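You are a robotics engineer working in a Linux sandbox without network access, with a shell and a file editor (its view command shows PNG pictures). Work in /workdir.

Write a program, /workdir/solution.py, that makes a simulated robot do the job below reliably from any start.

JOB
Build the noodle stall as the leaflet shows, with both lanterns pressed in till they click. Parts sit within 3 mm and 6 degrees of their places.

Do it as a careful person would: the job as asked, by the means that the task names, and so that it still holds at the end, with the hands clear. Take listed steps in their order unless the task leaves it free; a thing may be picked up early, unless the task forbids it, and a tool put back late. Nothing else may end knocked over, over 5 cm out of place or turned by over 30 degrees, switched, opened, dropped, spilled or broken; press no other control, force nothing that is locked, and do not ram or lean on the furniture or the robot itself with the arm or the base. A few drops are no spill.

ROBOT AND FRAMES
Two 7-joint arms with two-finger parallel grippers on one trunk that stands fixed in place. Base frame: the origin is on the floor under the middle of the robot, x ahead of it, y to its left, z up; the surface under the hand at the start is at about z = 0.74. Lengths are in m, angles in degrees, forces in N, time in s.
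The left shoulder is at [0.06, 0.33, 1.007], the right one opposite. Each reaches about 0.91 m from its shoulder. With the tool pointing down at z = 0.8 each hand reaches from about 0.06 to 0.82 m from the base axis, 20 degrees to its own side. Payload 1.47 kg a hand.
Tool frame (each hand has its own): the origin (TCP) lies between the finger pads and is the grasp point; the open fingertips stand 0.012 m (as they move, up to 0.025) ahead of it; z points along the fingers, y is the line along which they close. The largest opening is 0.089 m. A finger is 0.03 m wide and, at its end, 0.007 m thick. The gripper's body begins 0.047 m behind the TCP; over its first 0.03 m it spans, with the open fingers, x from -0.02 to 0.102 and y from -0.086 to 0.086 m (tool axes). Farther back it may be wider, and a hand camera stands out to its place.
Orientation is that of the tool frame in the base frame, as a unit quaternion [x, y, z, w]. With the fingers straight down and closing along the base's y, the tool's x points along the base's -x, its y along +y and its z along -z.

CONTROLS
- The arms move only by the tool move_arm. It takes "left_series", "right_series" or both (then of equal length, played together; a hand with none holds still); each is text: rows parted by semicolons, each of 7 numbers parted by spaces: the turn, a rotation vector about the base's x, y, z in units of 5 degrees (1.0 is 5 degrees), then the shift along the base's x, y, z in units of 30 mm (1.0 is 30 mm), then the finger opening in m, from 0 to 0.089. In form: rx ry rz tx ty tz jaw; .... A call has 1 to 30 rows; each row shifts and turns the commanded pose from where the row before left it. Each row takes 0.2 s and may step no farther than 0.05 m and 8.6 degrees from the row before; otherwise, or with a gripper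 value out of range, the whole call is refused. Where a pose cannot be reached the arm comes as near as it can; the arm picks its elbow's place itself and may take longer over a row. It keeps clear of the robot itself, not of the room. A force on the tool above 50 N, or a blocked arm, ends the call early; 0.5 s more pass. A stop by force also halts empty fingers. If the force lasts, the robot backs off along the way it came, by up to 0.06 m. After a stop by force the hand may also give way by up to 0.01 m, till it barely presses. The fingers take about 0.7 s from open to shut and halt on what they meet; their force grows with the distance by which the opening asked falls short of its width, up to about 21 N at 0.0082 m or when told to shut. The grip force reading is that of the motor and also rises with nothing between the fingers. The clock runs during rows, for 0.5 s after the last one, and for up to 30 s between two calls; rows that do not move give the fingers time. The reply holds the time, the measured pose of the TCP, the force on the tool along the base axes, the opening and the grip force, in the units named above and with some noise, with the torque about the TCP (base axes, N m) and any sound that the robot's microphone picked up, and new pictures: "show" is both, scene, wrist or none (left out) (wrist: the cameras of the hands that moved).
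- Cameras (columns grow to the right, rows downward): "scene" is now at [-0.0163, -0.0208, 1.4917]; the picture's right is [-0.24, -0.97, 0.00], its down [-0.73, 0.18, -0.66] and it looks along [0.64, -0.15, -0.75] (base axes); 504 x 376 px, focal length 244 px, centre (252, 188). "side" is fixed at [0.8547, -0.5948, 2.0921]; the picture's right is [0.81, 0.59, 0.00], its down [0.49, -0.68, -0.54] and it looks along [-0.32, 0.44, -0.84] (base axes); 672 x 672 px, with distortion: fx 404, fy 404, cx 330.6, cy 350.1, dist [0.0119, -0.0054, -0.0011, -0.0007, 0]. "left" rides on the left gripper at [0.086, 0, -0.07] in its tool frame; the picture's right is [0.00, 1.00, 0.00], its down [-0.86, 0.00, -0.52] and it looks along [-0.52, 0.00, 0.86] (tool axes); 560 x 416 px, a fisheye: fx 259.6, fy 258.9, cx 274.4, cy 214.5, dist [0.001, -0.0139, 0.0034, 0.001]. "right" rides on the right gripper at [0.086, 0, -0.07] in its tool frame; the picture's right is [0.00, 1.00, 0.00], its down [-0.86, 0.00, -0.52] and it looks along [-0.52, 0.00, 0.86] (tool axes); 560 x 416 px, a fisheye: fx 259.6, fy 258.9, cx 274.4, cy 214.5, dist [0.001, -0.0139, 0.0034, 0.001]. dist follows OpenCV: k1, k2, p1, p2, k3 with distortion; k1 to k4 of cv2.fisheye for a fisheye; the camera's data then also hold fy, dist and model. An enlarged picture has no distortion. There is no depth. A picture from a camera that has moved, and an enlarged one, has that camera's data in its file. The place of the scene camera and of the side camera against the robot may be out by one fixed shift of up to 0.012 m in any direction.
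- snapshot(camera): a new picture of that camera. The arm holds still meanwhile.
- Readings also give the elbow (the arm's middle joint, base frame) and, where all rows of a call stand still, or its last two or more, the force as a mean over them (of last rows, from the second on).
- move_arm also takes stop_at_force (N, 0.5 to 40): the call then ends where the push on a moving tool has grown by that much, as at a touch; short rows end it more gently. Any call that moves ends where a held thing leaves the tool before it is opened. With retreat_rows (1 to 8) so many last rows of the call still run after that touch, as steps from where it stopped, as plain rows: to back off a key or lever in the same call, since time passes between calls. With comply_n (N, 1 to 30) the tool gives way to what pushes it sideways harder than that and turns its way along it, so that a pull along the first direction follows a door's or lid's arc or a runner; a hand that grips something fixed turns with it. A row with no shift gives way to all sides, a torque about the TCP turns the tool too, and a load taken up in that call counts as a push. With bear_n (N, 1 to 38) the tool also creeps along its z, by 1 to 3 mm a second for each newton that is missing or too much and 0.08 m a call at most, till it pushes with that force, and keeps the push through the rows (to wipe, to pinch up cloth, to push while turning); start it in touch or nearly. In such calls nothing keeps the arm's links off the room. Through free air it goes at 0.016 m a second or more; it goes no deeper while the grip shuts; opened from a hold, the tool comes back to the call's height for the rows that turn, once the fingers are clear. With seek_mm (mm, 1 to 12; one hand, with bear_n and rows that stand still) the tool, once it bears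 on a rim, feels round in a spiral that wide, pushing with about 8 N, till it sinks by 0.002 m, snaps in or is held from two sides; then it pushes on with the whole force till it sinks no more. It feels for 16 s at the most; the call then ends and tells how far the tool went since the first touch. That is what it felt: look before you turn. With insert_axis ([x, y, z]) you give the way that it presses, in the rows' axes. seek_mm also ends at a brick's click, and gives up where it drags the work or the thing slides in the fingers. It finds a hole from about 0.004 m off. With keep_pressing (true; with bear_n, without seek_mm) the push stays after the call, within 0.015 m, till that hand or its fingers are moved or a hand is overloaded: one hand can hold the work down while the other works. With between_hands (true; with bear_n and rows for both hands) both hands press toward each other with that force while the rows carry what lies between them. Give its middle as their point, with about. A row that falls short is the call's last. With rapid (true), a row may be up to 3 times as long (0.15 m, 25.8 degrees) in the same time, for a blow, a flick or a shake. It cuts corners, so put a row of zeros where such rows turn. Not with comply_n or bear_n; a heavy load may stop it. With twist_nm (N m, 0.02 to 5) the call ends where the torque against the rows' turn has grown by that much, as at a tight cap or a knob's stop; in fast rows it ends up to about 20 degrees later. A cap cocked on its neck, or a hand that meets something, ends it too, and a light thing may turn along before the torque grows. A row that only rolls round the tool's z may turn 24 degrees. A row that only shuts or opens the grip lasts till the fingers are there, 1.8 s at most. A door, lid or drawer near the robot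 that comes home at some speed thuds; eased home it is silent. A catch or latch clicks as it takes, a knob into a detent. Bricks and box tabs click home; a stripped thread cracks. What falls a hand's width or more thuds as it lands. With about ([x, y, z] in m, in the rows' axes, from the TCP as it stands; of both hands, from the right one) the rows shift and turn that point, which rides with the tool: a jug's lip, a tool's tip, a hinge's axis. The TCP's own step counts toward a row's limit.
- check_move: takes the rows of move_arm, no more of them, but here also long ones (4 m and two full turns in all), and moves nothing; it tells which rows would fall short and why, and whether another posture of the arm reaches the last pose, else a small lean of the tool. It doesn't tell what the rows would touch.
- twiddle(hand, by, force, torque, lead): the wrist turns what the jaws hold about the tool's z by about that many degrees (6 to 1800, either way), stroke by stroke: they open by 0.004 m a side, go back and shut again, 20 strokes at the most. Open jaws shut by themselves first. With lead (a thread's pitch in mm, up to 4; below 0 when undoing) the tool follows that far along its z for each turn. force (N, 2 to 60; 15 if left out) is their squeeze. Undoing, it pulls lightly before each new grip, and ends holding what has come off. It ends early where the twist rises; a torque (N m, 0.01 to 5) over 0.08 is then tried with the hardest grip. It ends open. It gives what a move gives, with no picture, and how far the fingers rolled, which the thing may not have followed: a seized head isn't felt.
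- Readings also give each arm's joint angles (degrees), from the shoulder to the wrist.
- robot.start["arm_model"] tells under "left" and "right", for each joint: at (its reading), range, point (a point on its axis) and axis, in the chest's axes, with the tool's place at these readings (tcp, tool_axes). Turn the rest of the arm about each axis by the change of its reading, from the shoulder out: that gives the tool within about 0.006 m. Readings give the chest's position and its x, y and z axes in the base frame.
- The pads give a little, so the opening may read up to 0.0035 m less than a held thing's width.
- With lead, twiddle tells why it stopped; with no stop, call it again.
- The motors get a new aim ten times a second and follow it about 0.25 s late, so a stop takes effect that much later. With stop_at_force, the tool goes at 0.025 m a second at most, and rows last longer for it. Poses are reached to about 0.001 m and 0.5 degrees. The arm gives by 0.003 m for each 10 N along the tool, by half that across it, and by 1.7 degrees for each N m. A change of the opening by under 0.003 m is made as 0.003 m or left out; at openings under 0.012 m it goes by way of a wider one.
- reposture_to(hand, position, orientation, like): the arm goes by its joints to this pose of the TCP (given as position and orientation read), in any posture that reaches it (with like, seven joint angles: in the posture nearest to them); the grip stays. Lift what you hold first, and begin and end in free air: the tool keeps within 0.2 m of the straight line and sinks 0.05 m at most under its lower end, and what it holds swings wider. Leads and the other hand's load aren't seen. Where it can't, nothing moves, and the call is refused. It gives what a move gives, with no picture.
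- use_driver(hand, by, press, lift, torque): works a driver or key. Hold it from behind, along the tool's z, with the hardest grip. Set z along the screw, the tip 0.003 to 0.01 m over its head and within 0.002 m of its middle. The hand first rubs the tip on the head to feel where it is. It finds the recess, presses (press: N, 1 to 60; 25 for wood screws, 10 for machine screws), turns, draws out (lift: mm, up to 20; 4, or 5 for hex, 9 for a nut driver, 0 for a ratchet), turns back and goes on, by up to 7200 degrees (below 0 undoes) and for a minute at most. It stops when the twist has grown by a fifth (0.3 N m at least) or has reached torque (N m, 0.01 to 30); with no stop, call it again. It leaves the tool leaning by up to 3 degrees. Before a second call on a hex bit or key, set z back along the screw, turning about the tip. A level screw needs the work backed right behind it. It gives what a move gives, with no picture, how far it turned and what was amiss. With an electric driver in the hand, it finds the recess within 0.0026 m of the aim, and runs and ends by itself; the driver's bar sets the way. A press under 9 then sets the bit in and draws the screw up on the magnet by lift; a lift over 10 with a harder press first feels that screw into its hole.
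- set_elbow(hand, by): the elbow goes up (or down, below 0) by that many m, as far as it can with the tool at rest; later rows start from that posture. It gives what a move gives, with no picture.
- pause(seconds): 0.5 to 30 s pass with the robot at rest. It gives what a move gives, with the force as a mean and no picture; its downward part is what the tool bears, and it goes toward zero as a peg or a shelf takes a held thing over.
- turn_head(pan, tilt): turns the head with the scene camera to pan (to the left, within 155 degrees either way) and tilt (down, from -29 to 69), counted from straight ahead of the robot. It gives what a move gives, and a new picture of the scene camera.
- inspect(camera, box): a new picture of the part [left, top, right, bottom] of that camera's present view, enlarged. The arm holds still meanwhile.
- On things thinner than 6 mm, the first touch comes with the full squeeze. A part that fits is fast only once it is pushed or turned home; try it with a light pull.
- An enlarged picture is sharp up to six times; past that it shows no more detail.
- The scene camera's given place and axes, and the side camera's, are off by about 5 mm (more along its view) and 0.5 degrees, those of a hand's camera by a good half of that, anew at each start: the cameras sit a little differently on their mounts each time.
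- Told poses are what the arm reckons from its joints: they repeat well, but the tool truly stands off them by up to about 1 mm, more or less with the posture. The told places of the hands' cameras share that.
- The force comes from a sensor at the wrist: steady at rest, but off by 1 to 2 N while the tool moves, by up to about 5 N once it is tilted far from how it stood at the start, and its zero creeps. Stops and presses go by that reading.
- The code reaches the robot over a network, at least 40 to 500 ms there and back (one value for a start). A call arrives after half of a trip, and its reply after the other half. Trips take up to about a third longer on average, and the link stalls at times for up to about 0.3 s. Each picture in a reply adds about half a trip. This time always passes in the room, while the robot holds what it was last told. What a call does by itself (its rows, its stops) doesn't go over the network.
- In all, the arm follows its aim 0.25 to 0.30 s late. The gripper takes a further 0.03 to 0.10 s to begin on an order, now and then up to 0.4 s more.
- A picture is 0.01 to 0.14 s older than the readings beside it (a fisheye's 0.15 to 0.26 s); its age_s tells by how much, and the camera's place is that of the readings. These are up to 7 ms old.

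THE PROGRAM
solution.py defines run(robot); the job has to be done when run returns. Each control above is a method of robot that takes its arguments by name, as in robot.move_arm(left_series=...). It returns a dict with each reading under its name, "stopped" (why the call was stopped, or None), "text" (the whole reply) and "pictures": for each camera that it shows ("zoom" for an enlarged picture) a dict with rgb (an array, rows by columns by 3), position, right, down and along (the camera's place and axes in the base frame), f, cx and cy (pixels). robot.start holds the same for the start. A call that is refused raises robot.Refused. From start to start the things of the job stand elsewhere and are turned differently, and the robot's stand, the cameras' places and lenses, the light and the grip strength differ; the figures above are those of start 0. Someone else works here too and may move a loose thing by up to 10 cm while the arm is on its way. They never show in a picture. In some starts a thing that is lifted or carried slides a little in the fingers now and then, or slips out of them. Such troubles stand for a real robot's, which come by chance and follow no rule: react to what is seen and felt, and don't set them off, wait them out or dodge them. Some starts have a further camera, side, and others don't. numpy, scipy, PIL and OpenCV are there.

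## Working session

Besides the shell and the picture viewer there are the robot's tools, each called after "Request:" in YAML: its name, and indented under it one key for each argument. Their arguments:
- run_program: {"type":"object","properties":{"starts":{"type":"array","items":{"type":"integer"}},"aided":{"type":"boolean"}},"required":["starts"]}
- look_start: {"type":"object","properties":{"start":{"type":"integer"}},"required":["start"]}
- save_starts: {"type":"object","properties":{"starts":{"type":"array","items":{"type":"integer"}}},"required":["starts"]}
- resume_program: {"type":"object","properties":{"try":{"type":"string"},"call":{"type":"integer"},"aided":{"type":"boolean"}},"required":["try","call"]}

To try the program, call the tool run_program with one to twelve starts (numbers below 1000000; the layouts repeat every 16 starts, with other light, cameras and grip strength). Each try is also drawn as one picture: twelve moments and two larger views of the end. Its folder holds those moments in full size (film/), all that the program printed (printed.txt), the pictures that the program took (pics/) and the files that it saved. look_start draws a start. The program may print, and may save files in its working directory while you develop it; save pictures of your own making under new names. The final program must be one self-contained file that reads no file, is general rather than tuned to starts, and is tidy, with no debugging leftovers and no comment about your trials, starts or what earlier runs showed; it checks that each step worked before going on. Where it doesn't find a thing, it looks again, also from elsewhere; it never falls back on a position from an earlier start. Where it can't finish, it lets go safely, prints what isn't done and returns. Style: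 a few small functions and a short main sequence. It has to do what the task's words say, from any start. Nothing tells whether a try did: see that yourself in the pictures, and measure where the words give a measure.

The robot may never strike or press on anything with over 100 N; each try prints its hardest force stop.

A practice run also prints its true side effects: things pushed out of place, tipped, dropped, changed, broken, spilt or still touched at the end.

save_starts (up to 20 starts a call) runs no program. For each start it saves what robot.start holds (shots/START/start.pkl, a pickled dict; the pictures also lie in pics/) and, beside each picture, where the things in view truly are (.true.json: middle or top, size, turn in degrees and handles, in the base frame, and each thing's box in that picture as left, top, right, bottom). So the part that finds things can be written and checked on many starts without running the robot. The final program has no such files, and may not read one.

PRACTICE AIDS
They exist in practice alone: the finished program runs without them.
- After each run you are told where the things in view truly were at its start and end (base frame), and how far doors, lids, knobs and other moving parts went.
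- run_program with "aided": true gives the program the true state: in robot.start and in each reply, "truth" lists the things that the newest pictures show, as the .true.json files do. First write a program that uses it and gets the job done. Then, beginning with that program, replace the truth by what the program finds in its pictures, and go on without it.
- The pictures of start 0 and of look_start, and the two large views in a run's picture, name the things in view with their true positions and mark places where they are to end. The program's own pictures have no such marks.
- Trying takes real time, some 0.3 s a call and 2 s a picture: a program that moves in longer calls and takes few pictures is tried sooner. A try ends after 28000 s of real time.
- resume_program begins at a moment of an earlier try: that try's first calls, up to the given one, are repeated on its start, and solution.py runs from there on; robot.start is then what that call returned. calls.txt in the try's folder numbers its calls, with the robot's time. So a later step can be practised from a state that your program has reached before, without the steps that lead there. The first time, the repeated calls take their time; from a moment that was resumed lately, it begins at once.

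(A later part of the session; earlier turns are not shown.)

```bash
cd /workdir; grep -n "STEP stool" runs/047_start86/debug.txt | tail -1; awk '/STEP stool/{n++} n>=3' runs/047_start86/debug.txt | cut -c1-200 | head -90
```

```text
76:[387|186] STEP stool [-87. -46. -12.] tilt 0.0 yaw -0.0
[387|186] STEP stool [-87. -46. -12.] tilt 0.0 yaw -0.0
[387|186]   plan stool [ 109.1 -310.2  -25.8] tilt 0.9 yaw -2.9 cost 10.6 final True 3s
[411|195]     shut right 23.5 [ 113.  -304.6   26.8] tilt 20.7 yaw 56.7 roll -45 f [0.3 0.1 0.4]
[420|198]       joints right [-18.  24.  36. 110.  -8.  70.  21.]
[420|202]   sight foot [-0.64 -1.64 38.85] rot [ 0.13 -0.57  0.01] | seat 
[426|204]     lower 12.7 F6: went 12.3 hit False f [0.5 0.2 0.4] [-87.5 -46.2  14.8] tilt 0.3 yaw -59.7
[426|208]   fit#89 stool [69, 70, 71, 72] 0.78 moved [-0.7 -0.2 -0. ] [-0.1  0.4 -0.8]
[426|208]   sight foot [-1.25 -0.34 26.48] rot [ 0.22  0.23 -0.09] | seat 
[432|210]     lower 9.6 F6: went 10.5 hit False f [0.4 0.3 0.2] [-87.6 -47.1   4. ] tilt 0.3 yaw -59.7
[434|212]       off by [-1.22 -1.62 -0.49] [-19.1, 26.7, 36.7, 110.7, -10.3, 67.2, 22.3]
[442|215]     lower 21.2 F6: went 16.7 hit True f [-0.3  0.2  0.6] [-87.7 -46.5 -11.4] tilt 0.4 yaw -60.1
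[442|219]   fit#94 stool [73, 74, 75, 76] 0.69 moved [ 1.4  0.3 -0.1] [ 0.1 -0.2  0.1]
[442|219]   fit#96 stool [75, 76] 0.77 moved [ 4.5  0.1 -2.5] [  0.2 -11.7  -0. ]
[442|219]   fit#97 stool [73, 74, 75, 76] 0.92 moved [ 0.  -0.   0.4] [  0.3 -12.4   0.1]
[442|219]   sight foot [18.61  0.05  1.74] rot [  0.11 -24.06   0.03] | seat 
[448|224]   fit#101 stool [77, 78, 79, 80] 0.38 moved [-2.  -0.3  0.4] [-0.4  1.7 -0.1]
[448|224]   fit#102 stool [77, 78, 79, 80] 0.43 moved [-2.6 -0.3  2.3] [ 0.8 -1.2  0.6]
[448|224]   fit#103 stool [79, 80] 0.70 moved [-4.6 -0.2  2.4] [ 0.1 -6.5  0.1]
[448|224]   fit#104 stool [77, 78, 79, 80] 0.41 moved [ 0.3 -0.3 -0.3] [ 0.4 -2.3  0.2]
[448|224]   fit#105 stool [79, 80] 0.70 moved [-4.6 -0.2  2.5] [ 0.1 -6.5  0.1]
[448|224]   fit#106 stool [77, 78, 79, 80] 0.40 moved [ 0.3 -0.4 -0.4] [ 0.5 -2.2  0.2]
[448|224]   fit#107 stool [79, 80] 0.65 moved [-0.4 -0.3  4. ] [ 0.2 -6.5  0. ]
[448|224]   fit#108 stool [77, 78, 79, 80] 0.43 moved [-1.  -0.   0.8] [-0.1  1.2 -0.1]
[448|224]   fit#109 stool [79, 80] 0.42 moved [ 5.2 -0.   4.2] [-0.2 -2.2 -0.1]
[448|224]   fit#110 stool [77, 78, 79, 80] 0.33 moved [-1.3 -0.2  1.3] [ 0.6 -0.6  0.3]
[448|224]   fit#111 stool [79, 80] 0.68 moved [13.5  0.1 -0.8] [-0.1 -1.9  0. ]
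[448|224]   sight foot [34.12 -0.02  0.06] rot [ -0.06 -26.32   0.05] | seat 
[455|226]     lower 0.0 F6: went -0.1 hit False f [ 0.1 -0.1  0.1] [-87.4 -45.2   5.2] tilt 0.3 yaw -59.8
[465|231]     lower 20.7 F6: went 20.9 hit False f [0.3 0.1 0.2] [-87.1 -45.8 -16.2] tilt 0.3 yaw -59.8
[465|235]   fit#116 stool [81, 82, 83, 84] 0.34 moved [-0.1  0.1 -1.2] [ 0.1 -1.5 -0. ]
[465|235]   fit#117 stool [81, 82, 83, 84] 0.37 moved [-0.1  0.  -0.3] [ 0.1 -0.5 -0. ]
[465|235]   fit#118 stool [83, 84] 0.46 moved [11.2  0.3  8.3] [0.1 1.6 0.2]
[465|235]   fit#119 stool [81, 82, 83, 84] 0.51 moved [-0.2  0.1 -0.7] [ 0.4 -2.  -0. ]
[465|235]   fit#120 stool [83, 84] 0.45 moved [11.4  0.1  8.3] [-0.   4.1 -0. ]
[465|235]   fit#121 stool [81, 82, 83, 84] 0.42 moved [-2.3  0.1 -0.8] [ 0.2 -0.7 -0.1]
[465|235]   fit#122 stool [83, 84] 0.48 moved [-1.9  0.3 -1.4] [-0.  -5.7 -0.1]
[465|235]   fit#123 stool [81, 82, 83, 84] 0.51 moved [0.  0.3 0. ] [-0.2  0.  -0. ]
[465|235]   fit#124 stool [83, 84] 0.42 moved [-0.7  0.1  4.1] [ 0.3 -0.7  0. ]
[465|235]   fit#125 stool [81, 82, 83, 84] 0.49 moved [-0.4  0.1  0.1] [ 0.1 -0.8 -0. ]
[465|235]   fit#126 stool [83, 84] 0.49 moved [ 4.7 -0.3  2.7] [ 0.3 -7.3 -0.2]
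[465|235]   fit#127 stool [81, 82, 83, 84] 0.56 moved [ 0.3 -0.2 -0.1] [-0.  -0.6 -0. ]
[465|235]   TROUBLE the stool is not to be seen in the hand
[471|237]       no reach right hand would fall short: row 10, 11, 12, 13, 14, 15, 16, 17, 18 (row 10: the arm is stretched; short by 0.019 m and 3.0 degrees; no clear posture 
[488|256]       no reach right hand would fall short: row 20, 21, 22 (row 20: the arm is stretched; short by 0.02 m and 6.0 degrees; no clear posture reaches the last pose fro
[488|271]   TROUBLE there is no free way for the right arm
[500|273]     !  | heard: thud, thud, thud, thud
[500|273]       joints right [-55. -38.  20. 135.  -4.  81.  91.]
[500|274]   fit#128 stool [85] 0.09 moved [ 0.6 -0.  -0.1] [ 0.  -0.1  0.1]
[500|274]   fit#129 stool [85] 0.09 moved [ 0.   0.3 -0.3] [ 0.  -0.1  0.5]
[500|274]   fit#130 stool [85] 0.10 moved [-3.2 -1.4  0.9] [-0.1 -0.8  3.9]
[500|274]   fit#131 stool [85] 0.10 moved [ 0.  -0.4 -0.1] [-0.1 -0.1  0.1]
[507|276]       off by [ 0.15  1.15 -1.44] [-73.2, -20.5, -18.6, 150.6, 28.8, 72.9, 106.1]
[507|276]       joints right [-73. -20. -19. 151.  29.  73. 106.]
[507|277]   find#10 stool 86 False
[521|280]       off by [ 0.69  1.27 -1.23] [-18.0, -24.0, -8.2, 142.5, -14.2, 68.6, -49.4]
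[521|280]       joints right [-18. -24.  -8. 142. -14.  69. -49.]
[521|281]   find#11 stool 87 False
[531|284]       joints right [-52. -14. -18. 137.  16.  73.  59.]
[531|285]   find#12 stool 88 False
[540|287]       joints right [-37. -15.   7. 136. -10.  53.  51.]
[540|288]   find#13 stool 89 False
[548|290]       joints right [-23.  -9.  15. 127.   7.  72.  49.]
[548|291]   find#14 stool 90 False
[557|293]       off by [ 0.03 -1.85  0.84] [-32.0, 21.1, 10.3, 95.2, -6.2, 52.0, 55.4]
[557|293]       joints right [-32.  21.  10.  95.  -6.  52.  55.]
[557|294]   find#15 stool 91 False
[567|296]       joints right [-21.  29.  16.  82.   4.  72.  67.]
[567|297]   find#16 stool 92 False
[579|299]       joints right [ -2. -18.  43. 134.   1.  55.  54.]
[579|300]   find#17 stool 93 False
[589|302]       joints right [-4. 39. 33. 70. -9. 77. 70.]
[589|303]   find#18 stool 94 False
[600|305]       joints right [ 27.  18.  46. 107. -44.  60.  93.]
[600|306]   find#19 stool 95 False
[607|308]       joints right [ 17.  42.  35.  69. -21.  64. 110.]
[607|309]   find#20 stool 96 False
[617|312]       joints right [-41. -10.  17. 130. -11.  60. -94.]
[617|313]   find#21 stool 97 False
[626|315]       joints right [-30.  11.  41. 110. -15.  86.  76.]
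[626|316]   find#22 stool 98 False
[640|319]       joints right [-40.  35.  37.  79. -34.  73. -73.]
[640|320]   find#23 stool 99 False
[654|323]       joints right [-16.  11.  20. 109. -13.  51. 116.]
[654|324]   find#24 stool 100 False
[670|327]       joints right [  17.  -18.   30.  137.   -4.   56. -102.]
[670|328]   find#25 stool 101 False
[688|331]       off by [ 0.7  -1.61  1.28] [10.2, 33.2, 9.7, 74.5, 6.9, 75.1, 91.6]
[688|331]       joints right [10. 33. 10. 74.  7. 75. 92.]
[688|332]   find#26 stool 102 False
[703|335]       off by [0.55 1.38 1.15] [20.5, 24.8, 51.8, 98.7, -34.0, 64.9, -81.5]
```

```bash
cd /workdir/dev; wc -l src/*.py; cat src/g_job.py
```

```text
wc: 'src/*.py': No such file or directory
cat: src/g_job.py: No such file or directory
```

```bash
cd /workdir; ls; ls dev; cat dev/build.py; wc -l src/*.py
```

```text
all_scene.png
dev
pics
runs
shots
solution.py
src
start0
truth_all.txt
v.png
v1.png
_d.py
_r.py
att.py
base5.pkl
build.py
cache
debug.py
drop.py
dropper.py
droprun.py
e1.py
e2.py
e3.py
e4.py
e5.py
e6.py
ed.py
end.py
explib.py
fits.py
goon.py
lg.py
m1.py
m2.py
m3.py
m4.py
m5.py
m6.py
m7.py
m8.py
meas.py
mk.py
mock.py
mont.py
o1.txt
o2.txt
p.py
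par.py
prog.py
ps.py
reg.py
rep.py
resume.py
rf.py
s_menu.py
s_one.py
show.py
src_ctx11
src_ctx12
src_ctx7
src_ctx9
st.py
sv.py
t1.py
t10.py
t11.py
t12.py
t13.py
t14.py
t15.py
t16.py
t17.py
t2.py
t20.py
t21.py
t22.py
t23.py
t24.py
t25.py
t26.py
t27.py
t28.py
t29.py
t3.py
t30.py
t31.py
t32.py
t33.py
t34.py
t4.py
t40.py
t41.py
t42.py
t43.py
t44.py
t45.py
t46.py
t47.py
t48.py
t49.py
t5.py
t50.py
t51.py
t6.py
t7.py
t8.py
t9.py
tf.py
tw.py
x.py
x1.py
x2.py
x3.py
x4.py
import sys,glob
s=''.join(open(f).read() for f in sorted(glob.glob('/workdir/src/*.py')))
open('/workdir/dev/prog.py','w').write(s)
for extra in sys.argv[1:]: s+='\n\n'+open(f'/workdir/dev/{extra}.py').read()
open('/workdir/solution.py','w').write(s)
compile(s,'solution.py','exec'); print(len(s.splitlines()),'lines')

import runpy; runpy.run_path('/workdir/solution.py')
  188 src/a_geometry.py
  181 src/b_kit.py
  288 src/c_vision.py
  265 src/d_arm.py
  309 src/e_plan.py
  236 src/f_bench.py
  326 src/g_job.py
 1793 total
```

```bash
cd /workdir; cat src/g_job.py
```

```text
# ---------------------------------------------------------------- the job

def choose(bench, kind, goal):
    """The best next transfer toward getting a part of that kind to the goal, and the part that it moves."""
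    loose = [part for part in bench.parts if part.goal is None]
    spare = [part for part in loose if part.kind is kind]
    for part in loose:
        if part.T is None or part.lost:
            bench.search(part)
    options = [(plan_direct(part, goal, bench.arms, bench.ground(part)), part) for part in spare]
    if all(move.cost > 12 for move, _ in options):
        options += [(plan_detour(part, goal, bench.arms, bench.base.T, bench.ground(part)), part) for part in spare]
    if all(move.cost > 35 for move, _ in options) and not kind.round:
        options += [(plan_handover(part, goal, bench.arms, bench.ground(part)), part) for part in spare]
    move, part = min(options, key=lambda option: option[0].cost)
    if move.arm:
        return move, part
    for other in blockers(bench, part, loose):
        place = bench.base.T @ next(place for sort, place in STEPS if sort is other.kind)
        move = plan_detour(other, place, bench.arms, bench.base.T, bench.ground(other))
        if move.arm:
            return move, other
    move = plan_drag(part, bench.arms, bench.ground(part), bench.floor)
    if move.arm:
        return move, part
    part.lost = True
    raise Trouble(f"there is no way to grip the {kind.name}")


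def can_grip(bench, part, without):
    """Whether a hand could take hold of the part if these things were not there."""
    start = Station(part.kind, part.T, makeshift_grips(part.kind), bench.ground(part, *without))
    return bool(plan_transfer(start, start, bench.arms).arm)


def blockers(bench, part, loose):
    """The loose parts that keep the hands from this one, nearest first."""
    near = sorted(loose, key=lambda other: norm(other.corners - part.hub, axis=1).min())[:7]
    near = [other for other in near if other is not part]
    if not can_grip(bench, part, near):
        return []
    for other in near[::-1]:
        rest = [each for each in near if each is not other]
        near = rest if can_grip(bench, part, rest) else near
    return near


def approach(bench, kind, goal):
    """Bring the open hand over the part to take next and make sure of it. Returns the part and its transfer."""
    for again in range(6):
        move, part = choose(bench, kind, goal)
        arm, before, least = move.arm, part.T, 0.5 - 0.03 * again if again or part.kind.round else 0.78
        if arm.twisted():
            bench.park(arm)
        arm.jaw = LOOKING_JAW
        part.failed_takes.append((arm, move.here))
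        bench.travel(arm, raised(move.here, bench.headroom(arm, move.here, 45)), [move.here])
        view, others = arm.look(part.corners), bench.things(part)
        twins = [(part.overturned(), SPOTTED)] if part.kind.twin and part.T[2, 2] < 0.9 else []
        if measure(part, [view], others, (STEADY, RESTING), rivals=twins) < least:
            part.T, part.lost = before, True
        elif twins and upside_down(part, view, others):
            part.T = part.overturned()
        elif max(map(norm, part.error(before))) < 6:
            return part, move._replace(here=part.T @ inv(before) @ move.here)
        part.failed_takes.pop()
    raise Trouble(f"the {kind.name} does not stay in its place")


def take(part, move):
    """Grip the part as planned, and lift it. For one that lies flat or low, the fingertips first feel for the floor."""
    arm, here, flat = move.arm, move.here, not part.kind.round and abs(part.T[2, 0]) > 0.9
    low = move.grip.width < 14 and carry(here, fingertip(move.grip.width) * Z)[2] < part.corners[:, 2].min() + 7
    if flat and abs(here[2, 1]) < 0.05:
        here = pose(here[:3, 3], swing(here[:3, 1], here[:3, 1] * (1, 1, 0))) @ pose(turn=rotvec(here))
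    way, gap = (here[:3, 2], 25) if abs(here[2, 1]) > 0.3 else (-Z, 15)
    entry, arm.jaw = pose(-gap * way) @ here, move.grip.opening
    arm.settle(raised(entry, max(arm.T[2, 3] - entry[2, 3], 5)), 0.6)

    def left():
        return dot((here - arm.T)[:3, 3], way)

    if arm.lower(arm.aim[2, 3] - entry[2, 3], 6, 5) or arm.lower(left() + 7 * (flat or low), 5, 2, way):
        if left() > 2.5:
            raise Trouble(f"the fingers met something on the way to the {part.kind.name}")
        arm.move(pose(-max(1.5, fingertip(move.grip.width) - fingertip(arm.jaw) + 0.5) * way) @ arm.aim)
    clasp(part, move._replace(here=here))
    part.origin = part.T
    part.failed_takes.clear()
    arm.move(raised(arm.aim, 25), 4)


def clasp(part, move):
    """Shut the hand, which has come to its pose round the part, and see that it has hold of it."""
    arm, width, offset = move.arm, move.grip.width, inv(move.arm.T) @ move.here
    if abs(offset[1, 3]) > 2.5:
        raise Trouble(f"the hand does not get to the {part.kind.name}")
    arm.grip(max(width - part.kind.squeeze, 0))
    if not max(arm.jaw + 2, width - 3.5 if move.final else 0) < arm.width < width + 2:
        part.lost = True
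        raise Trouble(f"the fingers missed the {part.kind.name}")
    arm.load, arm.span = part, arm.width
    arm.hold = pose(offset[:3, 3] * (1, 0, 1), rotvec(offset) * Y) @ inv(move.here) @ part.T


def drag(part, move):
    """Set the shut fingers lightly on the part, and draw it along."""
    arm, part.lost = move.arm, True
    arm.grip(0)
    arm.settle(raised(move.here, 10), 0.6)
    if arm.lower(15, 3, 1):
        shift = (move.there - move.here)[:3, 3] * (1, 1, 0)
        arm.move(raised(arm.aim, -1.5))
        arm.lower(norm(shift), 10, 3, unit(shift))
    arm.move(raised(arm.aim, 30), 6)


def hand_over(bench, move):
    """Hold the part out, and let the other hand take it."""
    giver, taker, grip, part = move.arm, move.relay.arm, move.relay.grip, move.arm.load
    bench.travel(giver, move.there)
    taker.jaw, ground = LOOKING_JAW, bench.ground()
    waits = part.T @ grip.pose @ pose(np.outer(range(-60, -200, -20), Z))
    if not bench.steer(taker, waits[np.argmax(ground.rise(taker, waits, taker.outline()) < 0)], [move.relay.here]):
        raise Trouble(f"the {taker.side} hand cannot come to the other")
    try:
        taker.move(waits[0])
        measure(part, [giver.look(part.corners)], [taker.hand()], (HELD, SLID), giver.T)
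        giver.hold = inv(giver.T) @ part.T
        if measure(part, [taker.look(part.corners)], [giver.hand()], [(4, 4, 4, 1.5, 1.5, 1.5)]) < 0.4:
            raise Trouble(f"the {part.kind.name} is not to be seen in the hand")
        T, taker.jaw = part.T @ grip.pose, grip.opening + 6
        taker.settle(T @ pose(-30 * Z), 0.6)
        if taker.lower(30, 4, 3, T[:3, 2]):
            raise Trouble(f"the fingers met something on the way to the {part.kind.name}")
        clasp(part, move.relay._replace(here=T))
        x, y, _ = carry(part.origin, part.kind.hub)
        giver.load, part.origin = None, pose((x, y, bench.floor(None)), rotvec(move.relay.there @ taker.hold))
    finally:
        holder, free = (taker, giver) if taker.load else (giver, taker)
        free.grip(min(free.width + 2 * GAP, WIDEST_JAW))
        free.move(free.aim @ pose(-90 * Z), 8)
        bench.park(free)
        bench.busy = holder


def adapt(bench, kind, seat, views):
    """The seat, moved along with the parts that bear it as the pictures show them."""
    bearers = [part for part in bench.parts if part.kind is kind.bearer and part.goal is not None and part.kind.bearer]
    meant, found = [], []
    for part in bearers:
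        seen = Thing(part.kind, part.T)
        if fit(seen, views, bench.things(part), STEADY) > 0.6 and seen.sits(part.goal):
            part.T = seen.T
        marks = part.kind.hub + np.outer(PAIR, 50 * Y)
        meant.append(carry(part.aligned(part.goal), marks))
        found.append(carry(part.T, marks))
    if not bearers:
        return seat
    meant, found = np.concatenate(meant), np.concatenate(found)
    a, b = ((points - points.mean(0))[:, :2] @ (1, 1j) for points in (meant, found))
    return pose(found.mean(0), np.angle(np.vdot(a, b), deg=True) * Z) @ pose(-meant.mean(0)) @ seat


def sight(bench, arm, seat):
    """Measure how the part lies in the hand and where its seat is. Returns that seat."""
    part = arm.load
    views = bench.watch(arm, np.r_[part.corners, carry(seat, part.shape.corners)])
    slips = [(raised(part.T, -depth), SLID) for depth in (7, 14, 21)]
    if measure(part, views, bench.things(part), (HELD, SLID, SLID * (2, 1, 2, 1, 2, 1)), arm.T, slips) < 0.5:
        raise Trouble(f"the {part.kind.name} is not to be seen in the hand")
    arm.hold = inv(arm.T) @ part.T
    return adapt(bench, part.kind, seat, views)


def push_home(arm, T):
    """From just over the seat, take the tool down to this pose. Returns whether the part went in."""
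    kind = arm.load.kind

    def height():
        return arm.T[2, 3] - T[2, 3]

    if not arm.descend(raised(T, kind.sink + 5), 3):
        return False
    arm.settle(arm.aim)
    if kind.bearer is POST and not (arm.dab(5) and arm.dab(7)):
        return False
    arm.lower(height() + 4, 6, 1)
    if arm.jaw:
        arm.grip(0)
    if height() > (3 if kind is LANTERN else 1.5):
        arm.press(7)
    if not kind.bearer and height() > kind.sink - 2.5:
        arm.seek(3, 6)
    if kind is LANTERN:
        return height() < 6.5 and (arm.press(20) or arm.press(28) or height() < 0.8)
    return height() < 2.5


def insert(bench, arm, seat):
    """Put the held part into its seat. A card goes in by the corner under the hand's camera first."""
    part, kind, sink = arm.load, arm.load.kind, arm.load.kind.sink
    T, lead = seat @ inv(arm.hold), -kind.lead * np.sign(arm.hold[0, 1]) * X
    bench.travel(arm, raised(T, bench.headroom(arm, T, sink + 15)), [T])
    for aside in (0, 0, -0.6, 0.6, -1.2, 1.2, -0.3, 0.3):
        T = sight(bench, arm, seat) @ pose(aside * X, lead) @ inv(arm.hold)
        if arm.aim[2, 3] - T[2, 3] > sink + 25:
            if not arm.descend(raised(T, sink + 15), 5):
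                raise Trouble(f"the {part.kind.name} met something over its place")
            T = sight(bench, arm, seat) @ pose(aside * X, lead) @ inv(arm.hold)
        if push_home(arm, T) and (kind is LANTERN or part.sits(sight(bench, arm, seat))):
            return
        arm.move(raised(arm.aim, max(T[2, 3] + sink + 8 - arm.T[2, 3], 8)), 3)
    raise Trouble(f"the {part.kind.name} does not go in")


def let_go(bench, arm):
    """Open the hand and take it up clear of the part. The tall wall is first stood upright between loose fingers."""
    kind, arm.load, opening = arm.load.kind, None, min(max(arm.span + 2 * GAP, 16), WIDEST_JAW)
    arm.grip(opening)
    if kind is MENU:
        arm.grip(arm.span + 2)
        arm.grip(opening)
    arm.move(raised(arm.aim, 20), 4)
    arm.move(raised(arm.aim, bench.headroom(arm, arm.aim, 20)))
    arm.grip(LOOKING_JAW)


def set_down(bench, arm, T):
    """Put the held part down on the mat, with the tool in about this pose."""
    bench.travel(arm, raised(T, bench.headroom(arm, T, 20)), [T])
    arm.settle(arm.aim, 0.8)
    arm.lower(arm.T[2, 3] - T[2, 3] - 4, 6, 5) or arm.lower(16, 4, 1)
    arm.load.lost = True
    let_go(bench, arm)


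def back_off(bench):
    """After a mishap: take the working hand straight up, and put what it holds back where it came from."""
    arm = bench.busy
    if arm:
        arm.aim = arm.T
        if not arm.load and arm.width > arm.jaw + 1.5:
            arm.grip(min(max(arm.width + 6, 16), WIDEST_JAW))
        arm.follow(steps_to(arm.aim, raised(arm.aim, bench.headroom(arm, arm.aim, 30)), 6))
        if arm.load:
            with suppress(Trouble):
                set_down(bench, arm, raised(arm.load.origin, 3) @ inv(arm.hold))


def advance(bench, kind, goal):
    """Make one move toward getting a part of that kind to the goal. Returns whether one sits there now."""
    part, move = approach(bench, kind, goal)
    if not move.grip:
        drag(part, move)
        return False
    take(part, move)
    if move.relay:
        hand_over(bench, move)
        move = move.relay
    arm = move.arm
    if not move.final:
        part.detours += 1
        set_down(bench, arm, move.there)
        return False
    part.failed_puts.append((arm, move.there))
    insert(bench, arm, Thing(kind, move.there @ arm.hold).aligned(goal))
    let_go(bench, arm)
    part.lost = fit(part, bench.watch(arm, part.corners), bench.things(part), STEADY) < 0.5
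    if kind is LANTERN or not part.lost and part.sits(goal):
        part.T, part.goal, part.lost = part.T if kind.bearer else part.aligned(goal), goal, False
    return part.goal is goal


def build_in(bench, kind, goal):
    for _ in range(12):
        try:
            if advance(bench, kind, goal):
                return
        except Trouble as trouble:
            print(f"Trying again: {trouble}.")
            back_off(bench)
    raise DeadEnd(f"the {kind.name} could not be put in")


def prepare(bench):
    bench.find_base()
    bench.find_leaflet()
    for rank, arm in enumerate(sorted(bench.arms, key=lambda arm: norm(arm.shoulder - bench.base.hub))):
        bench.calibrate(arm, rank == 0)
    bench.survey()


def unfinished(bench):
    """The leaflet's steps that are still to do."""
    steps = [(kind, goal if bench.base.T is None else bench.base.T @ goal) for kind, goal in STEPS]
    return [(kind, goal) for kind, goal in steps
            if not any(part.kind is kind and np.array_equal(part.goal, goal) for part in bench.parts)]


def build(bench):
    for kind, goal in unfinished(bench):
        build_in(bench, kind, goal)


def withdraw(bench):
    """Lay down what is still held, and take the working hand away from the stall."""
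    with suppress(Trouble):
        back_off(bench)
    with suppress(Trouble):
        if bench.busy:
            bench.park(bench.busy)


def run(robot):
    bench = Bench(robot)
    try:
        prepare(bench)
        build(bench)
    except (Trouble, DeadEnd) as reason:
        print(f"Stopping: {reason}.")
    withdraw(bench)
    missing = [kind.name for kind, _ in unfinished(bench)]
    print(f"Not put in: {', '.join(missing)}." if missing else "The stall is built.")
```

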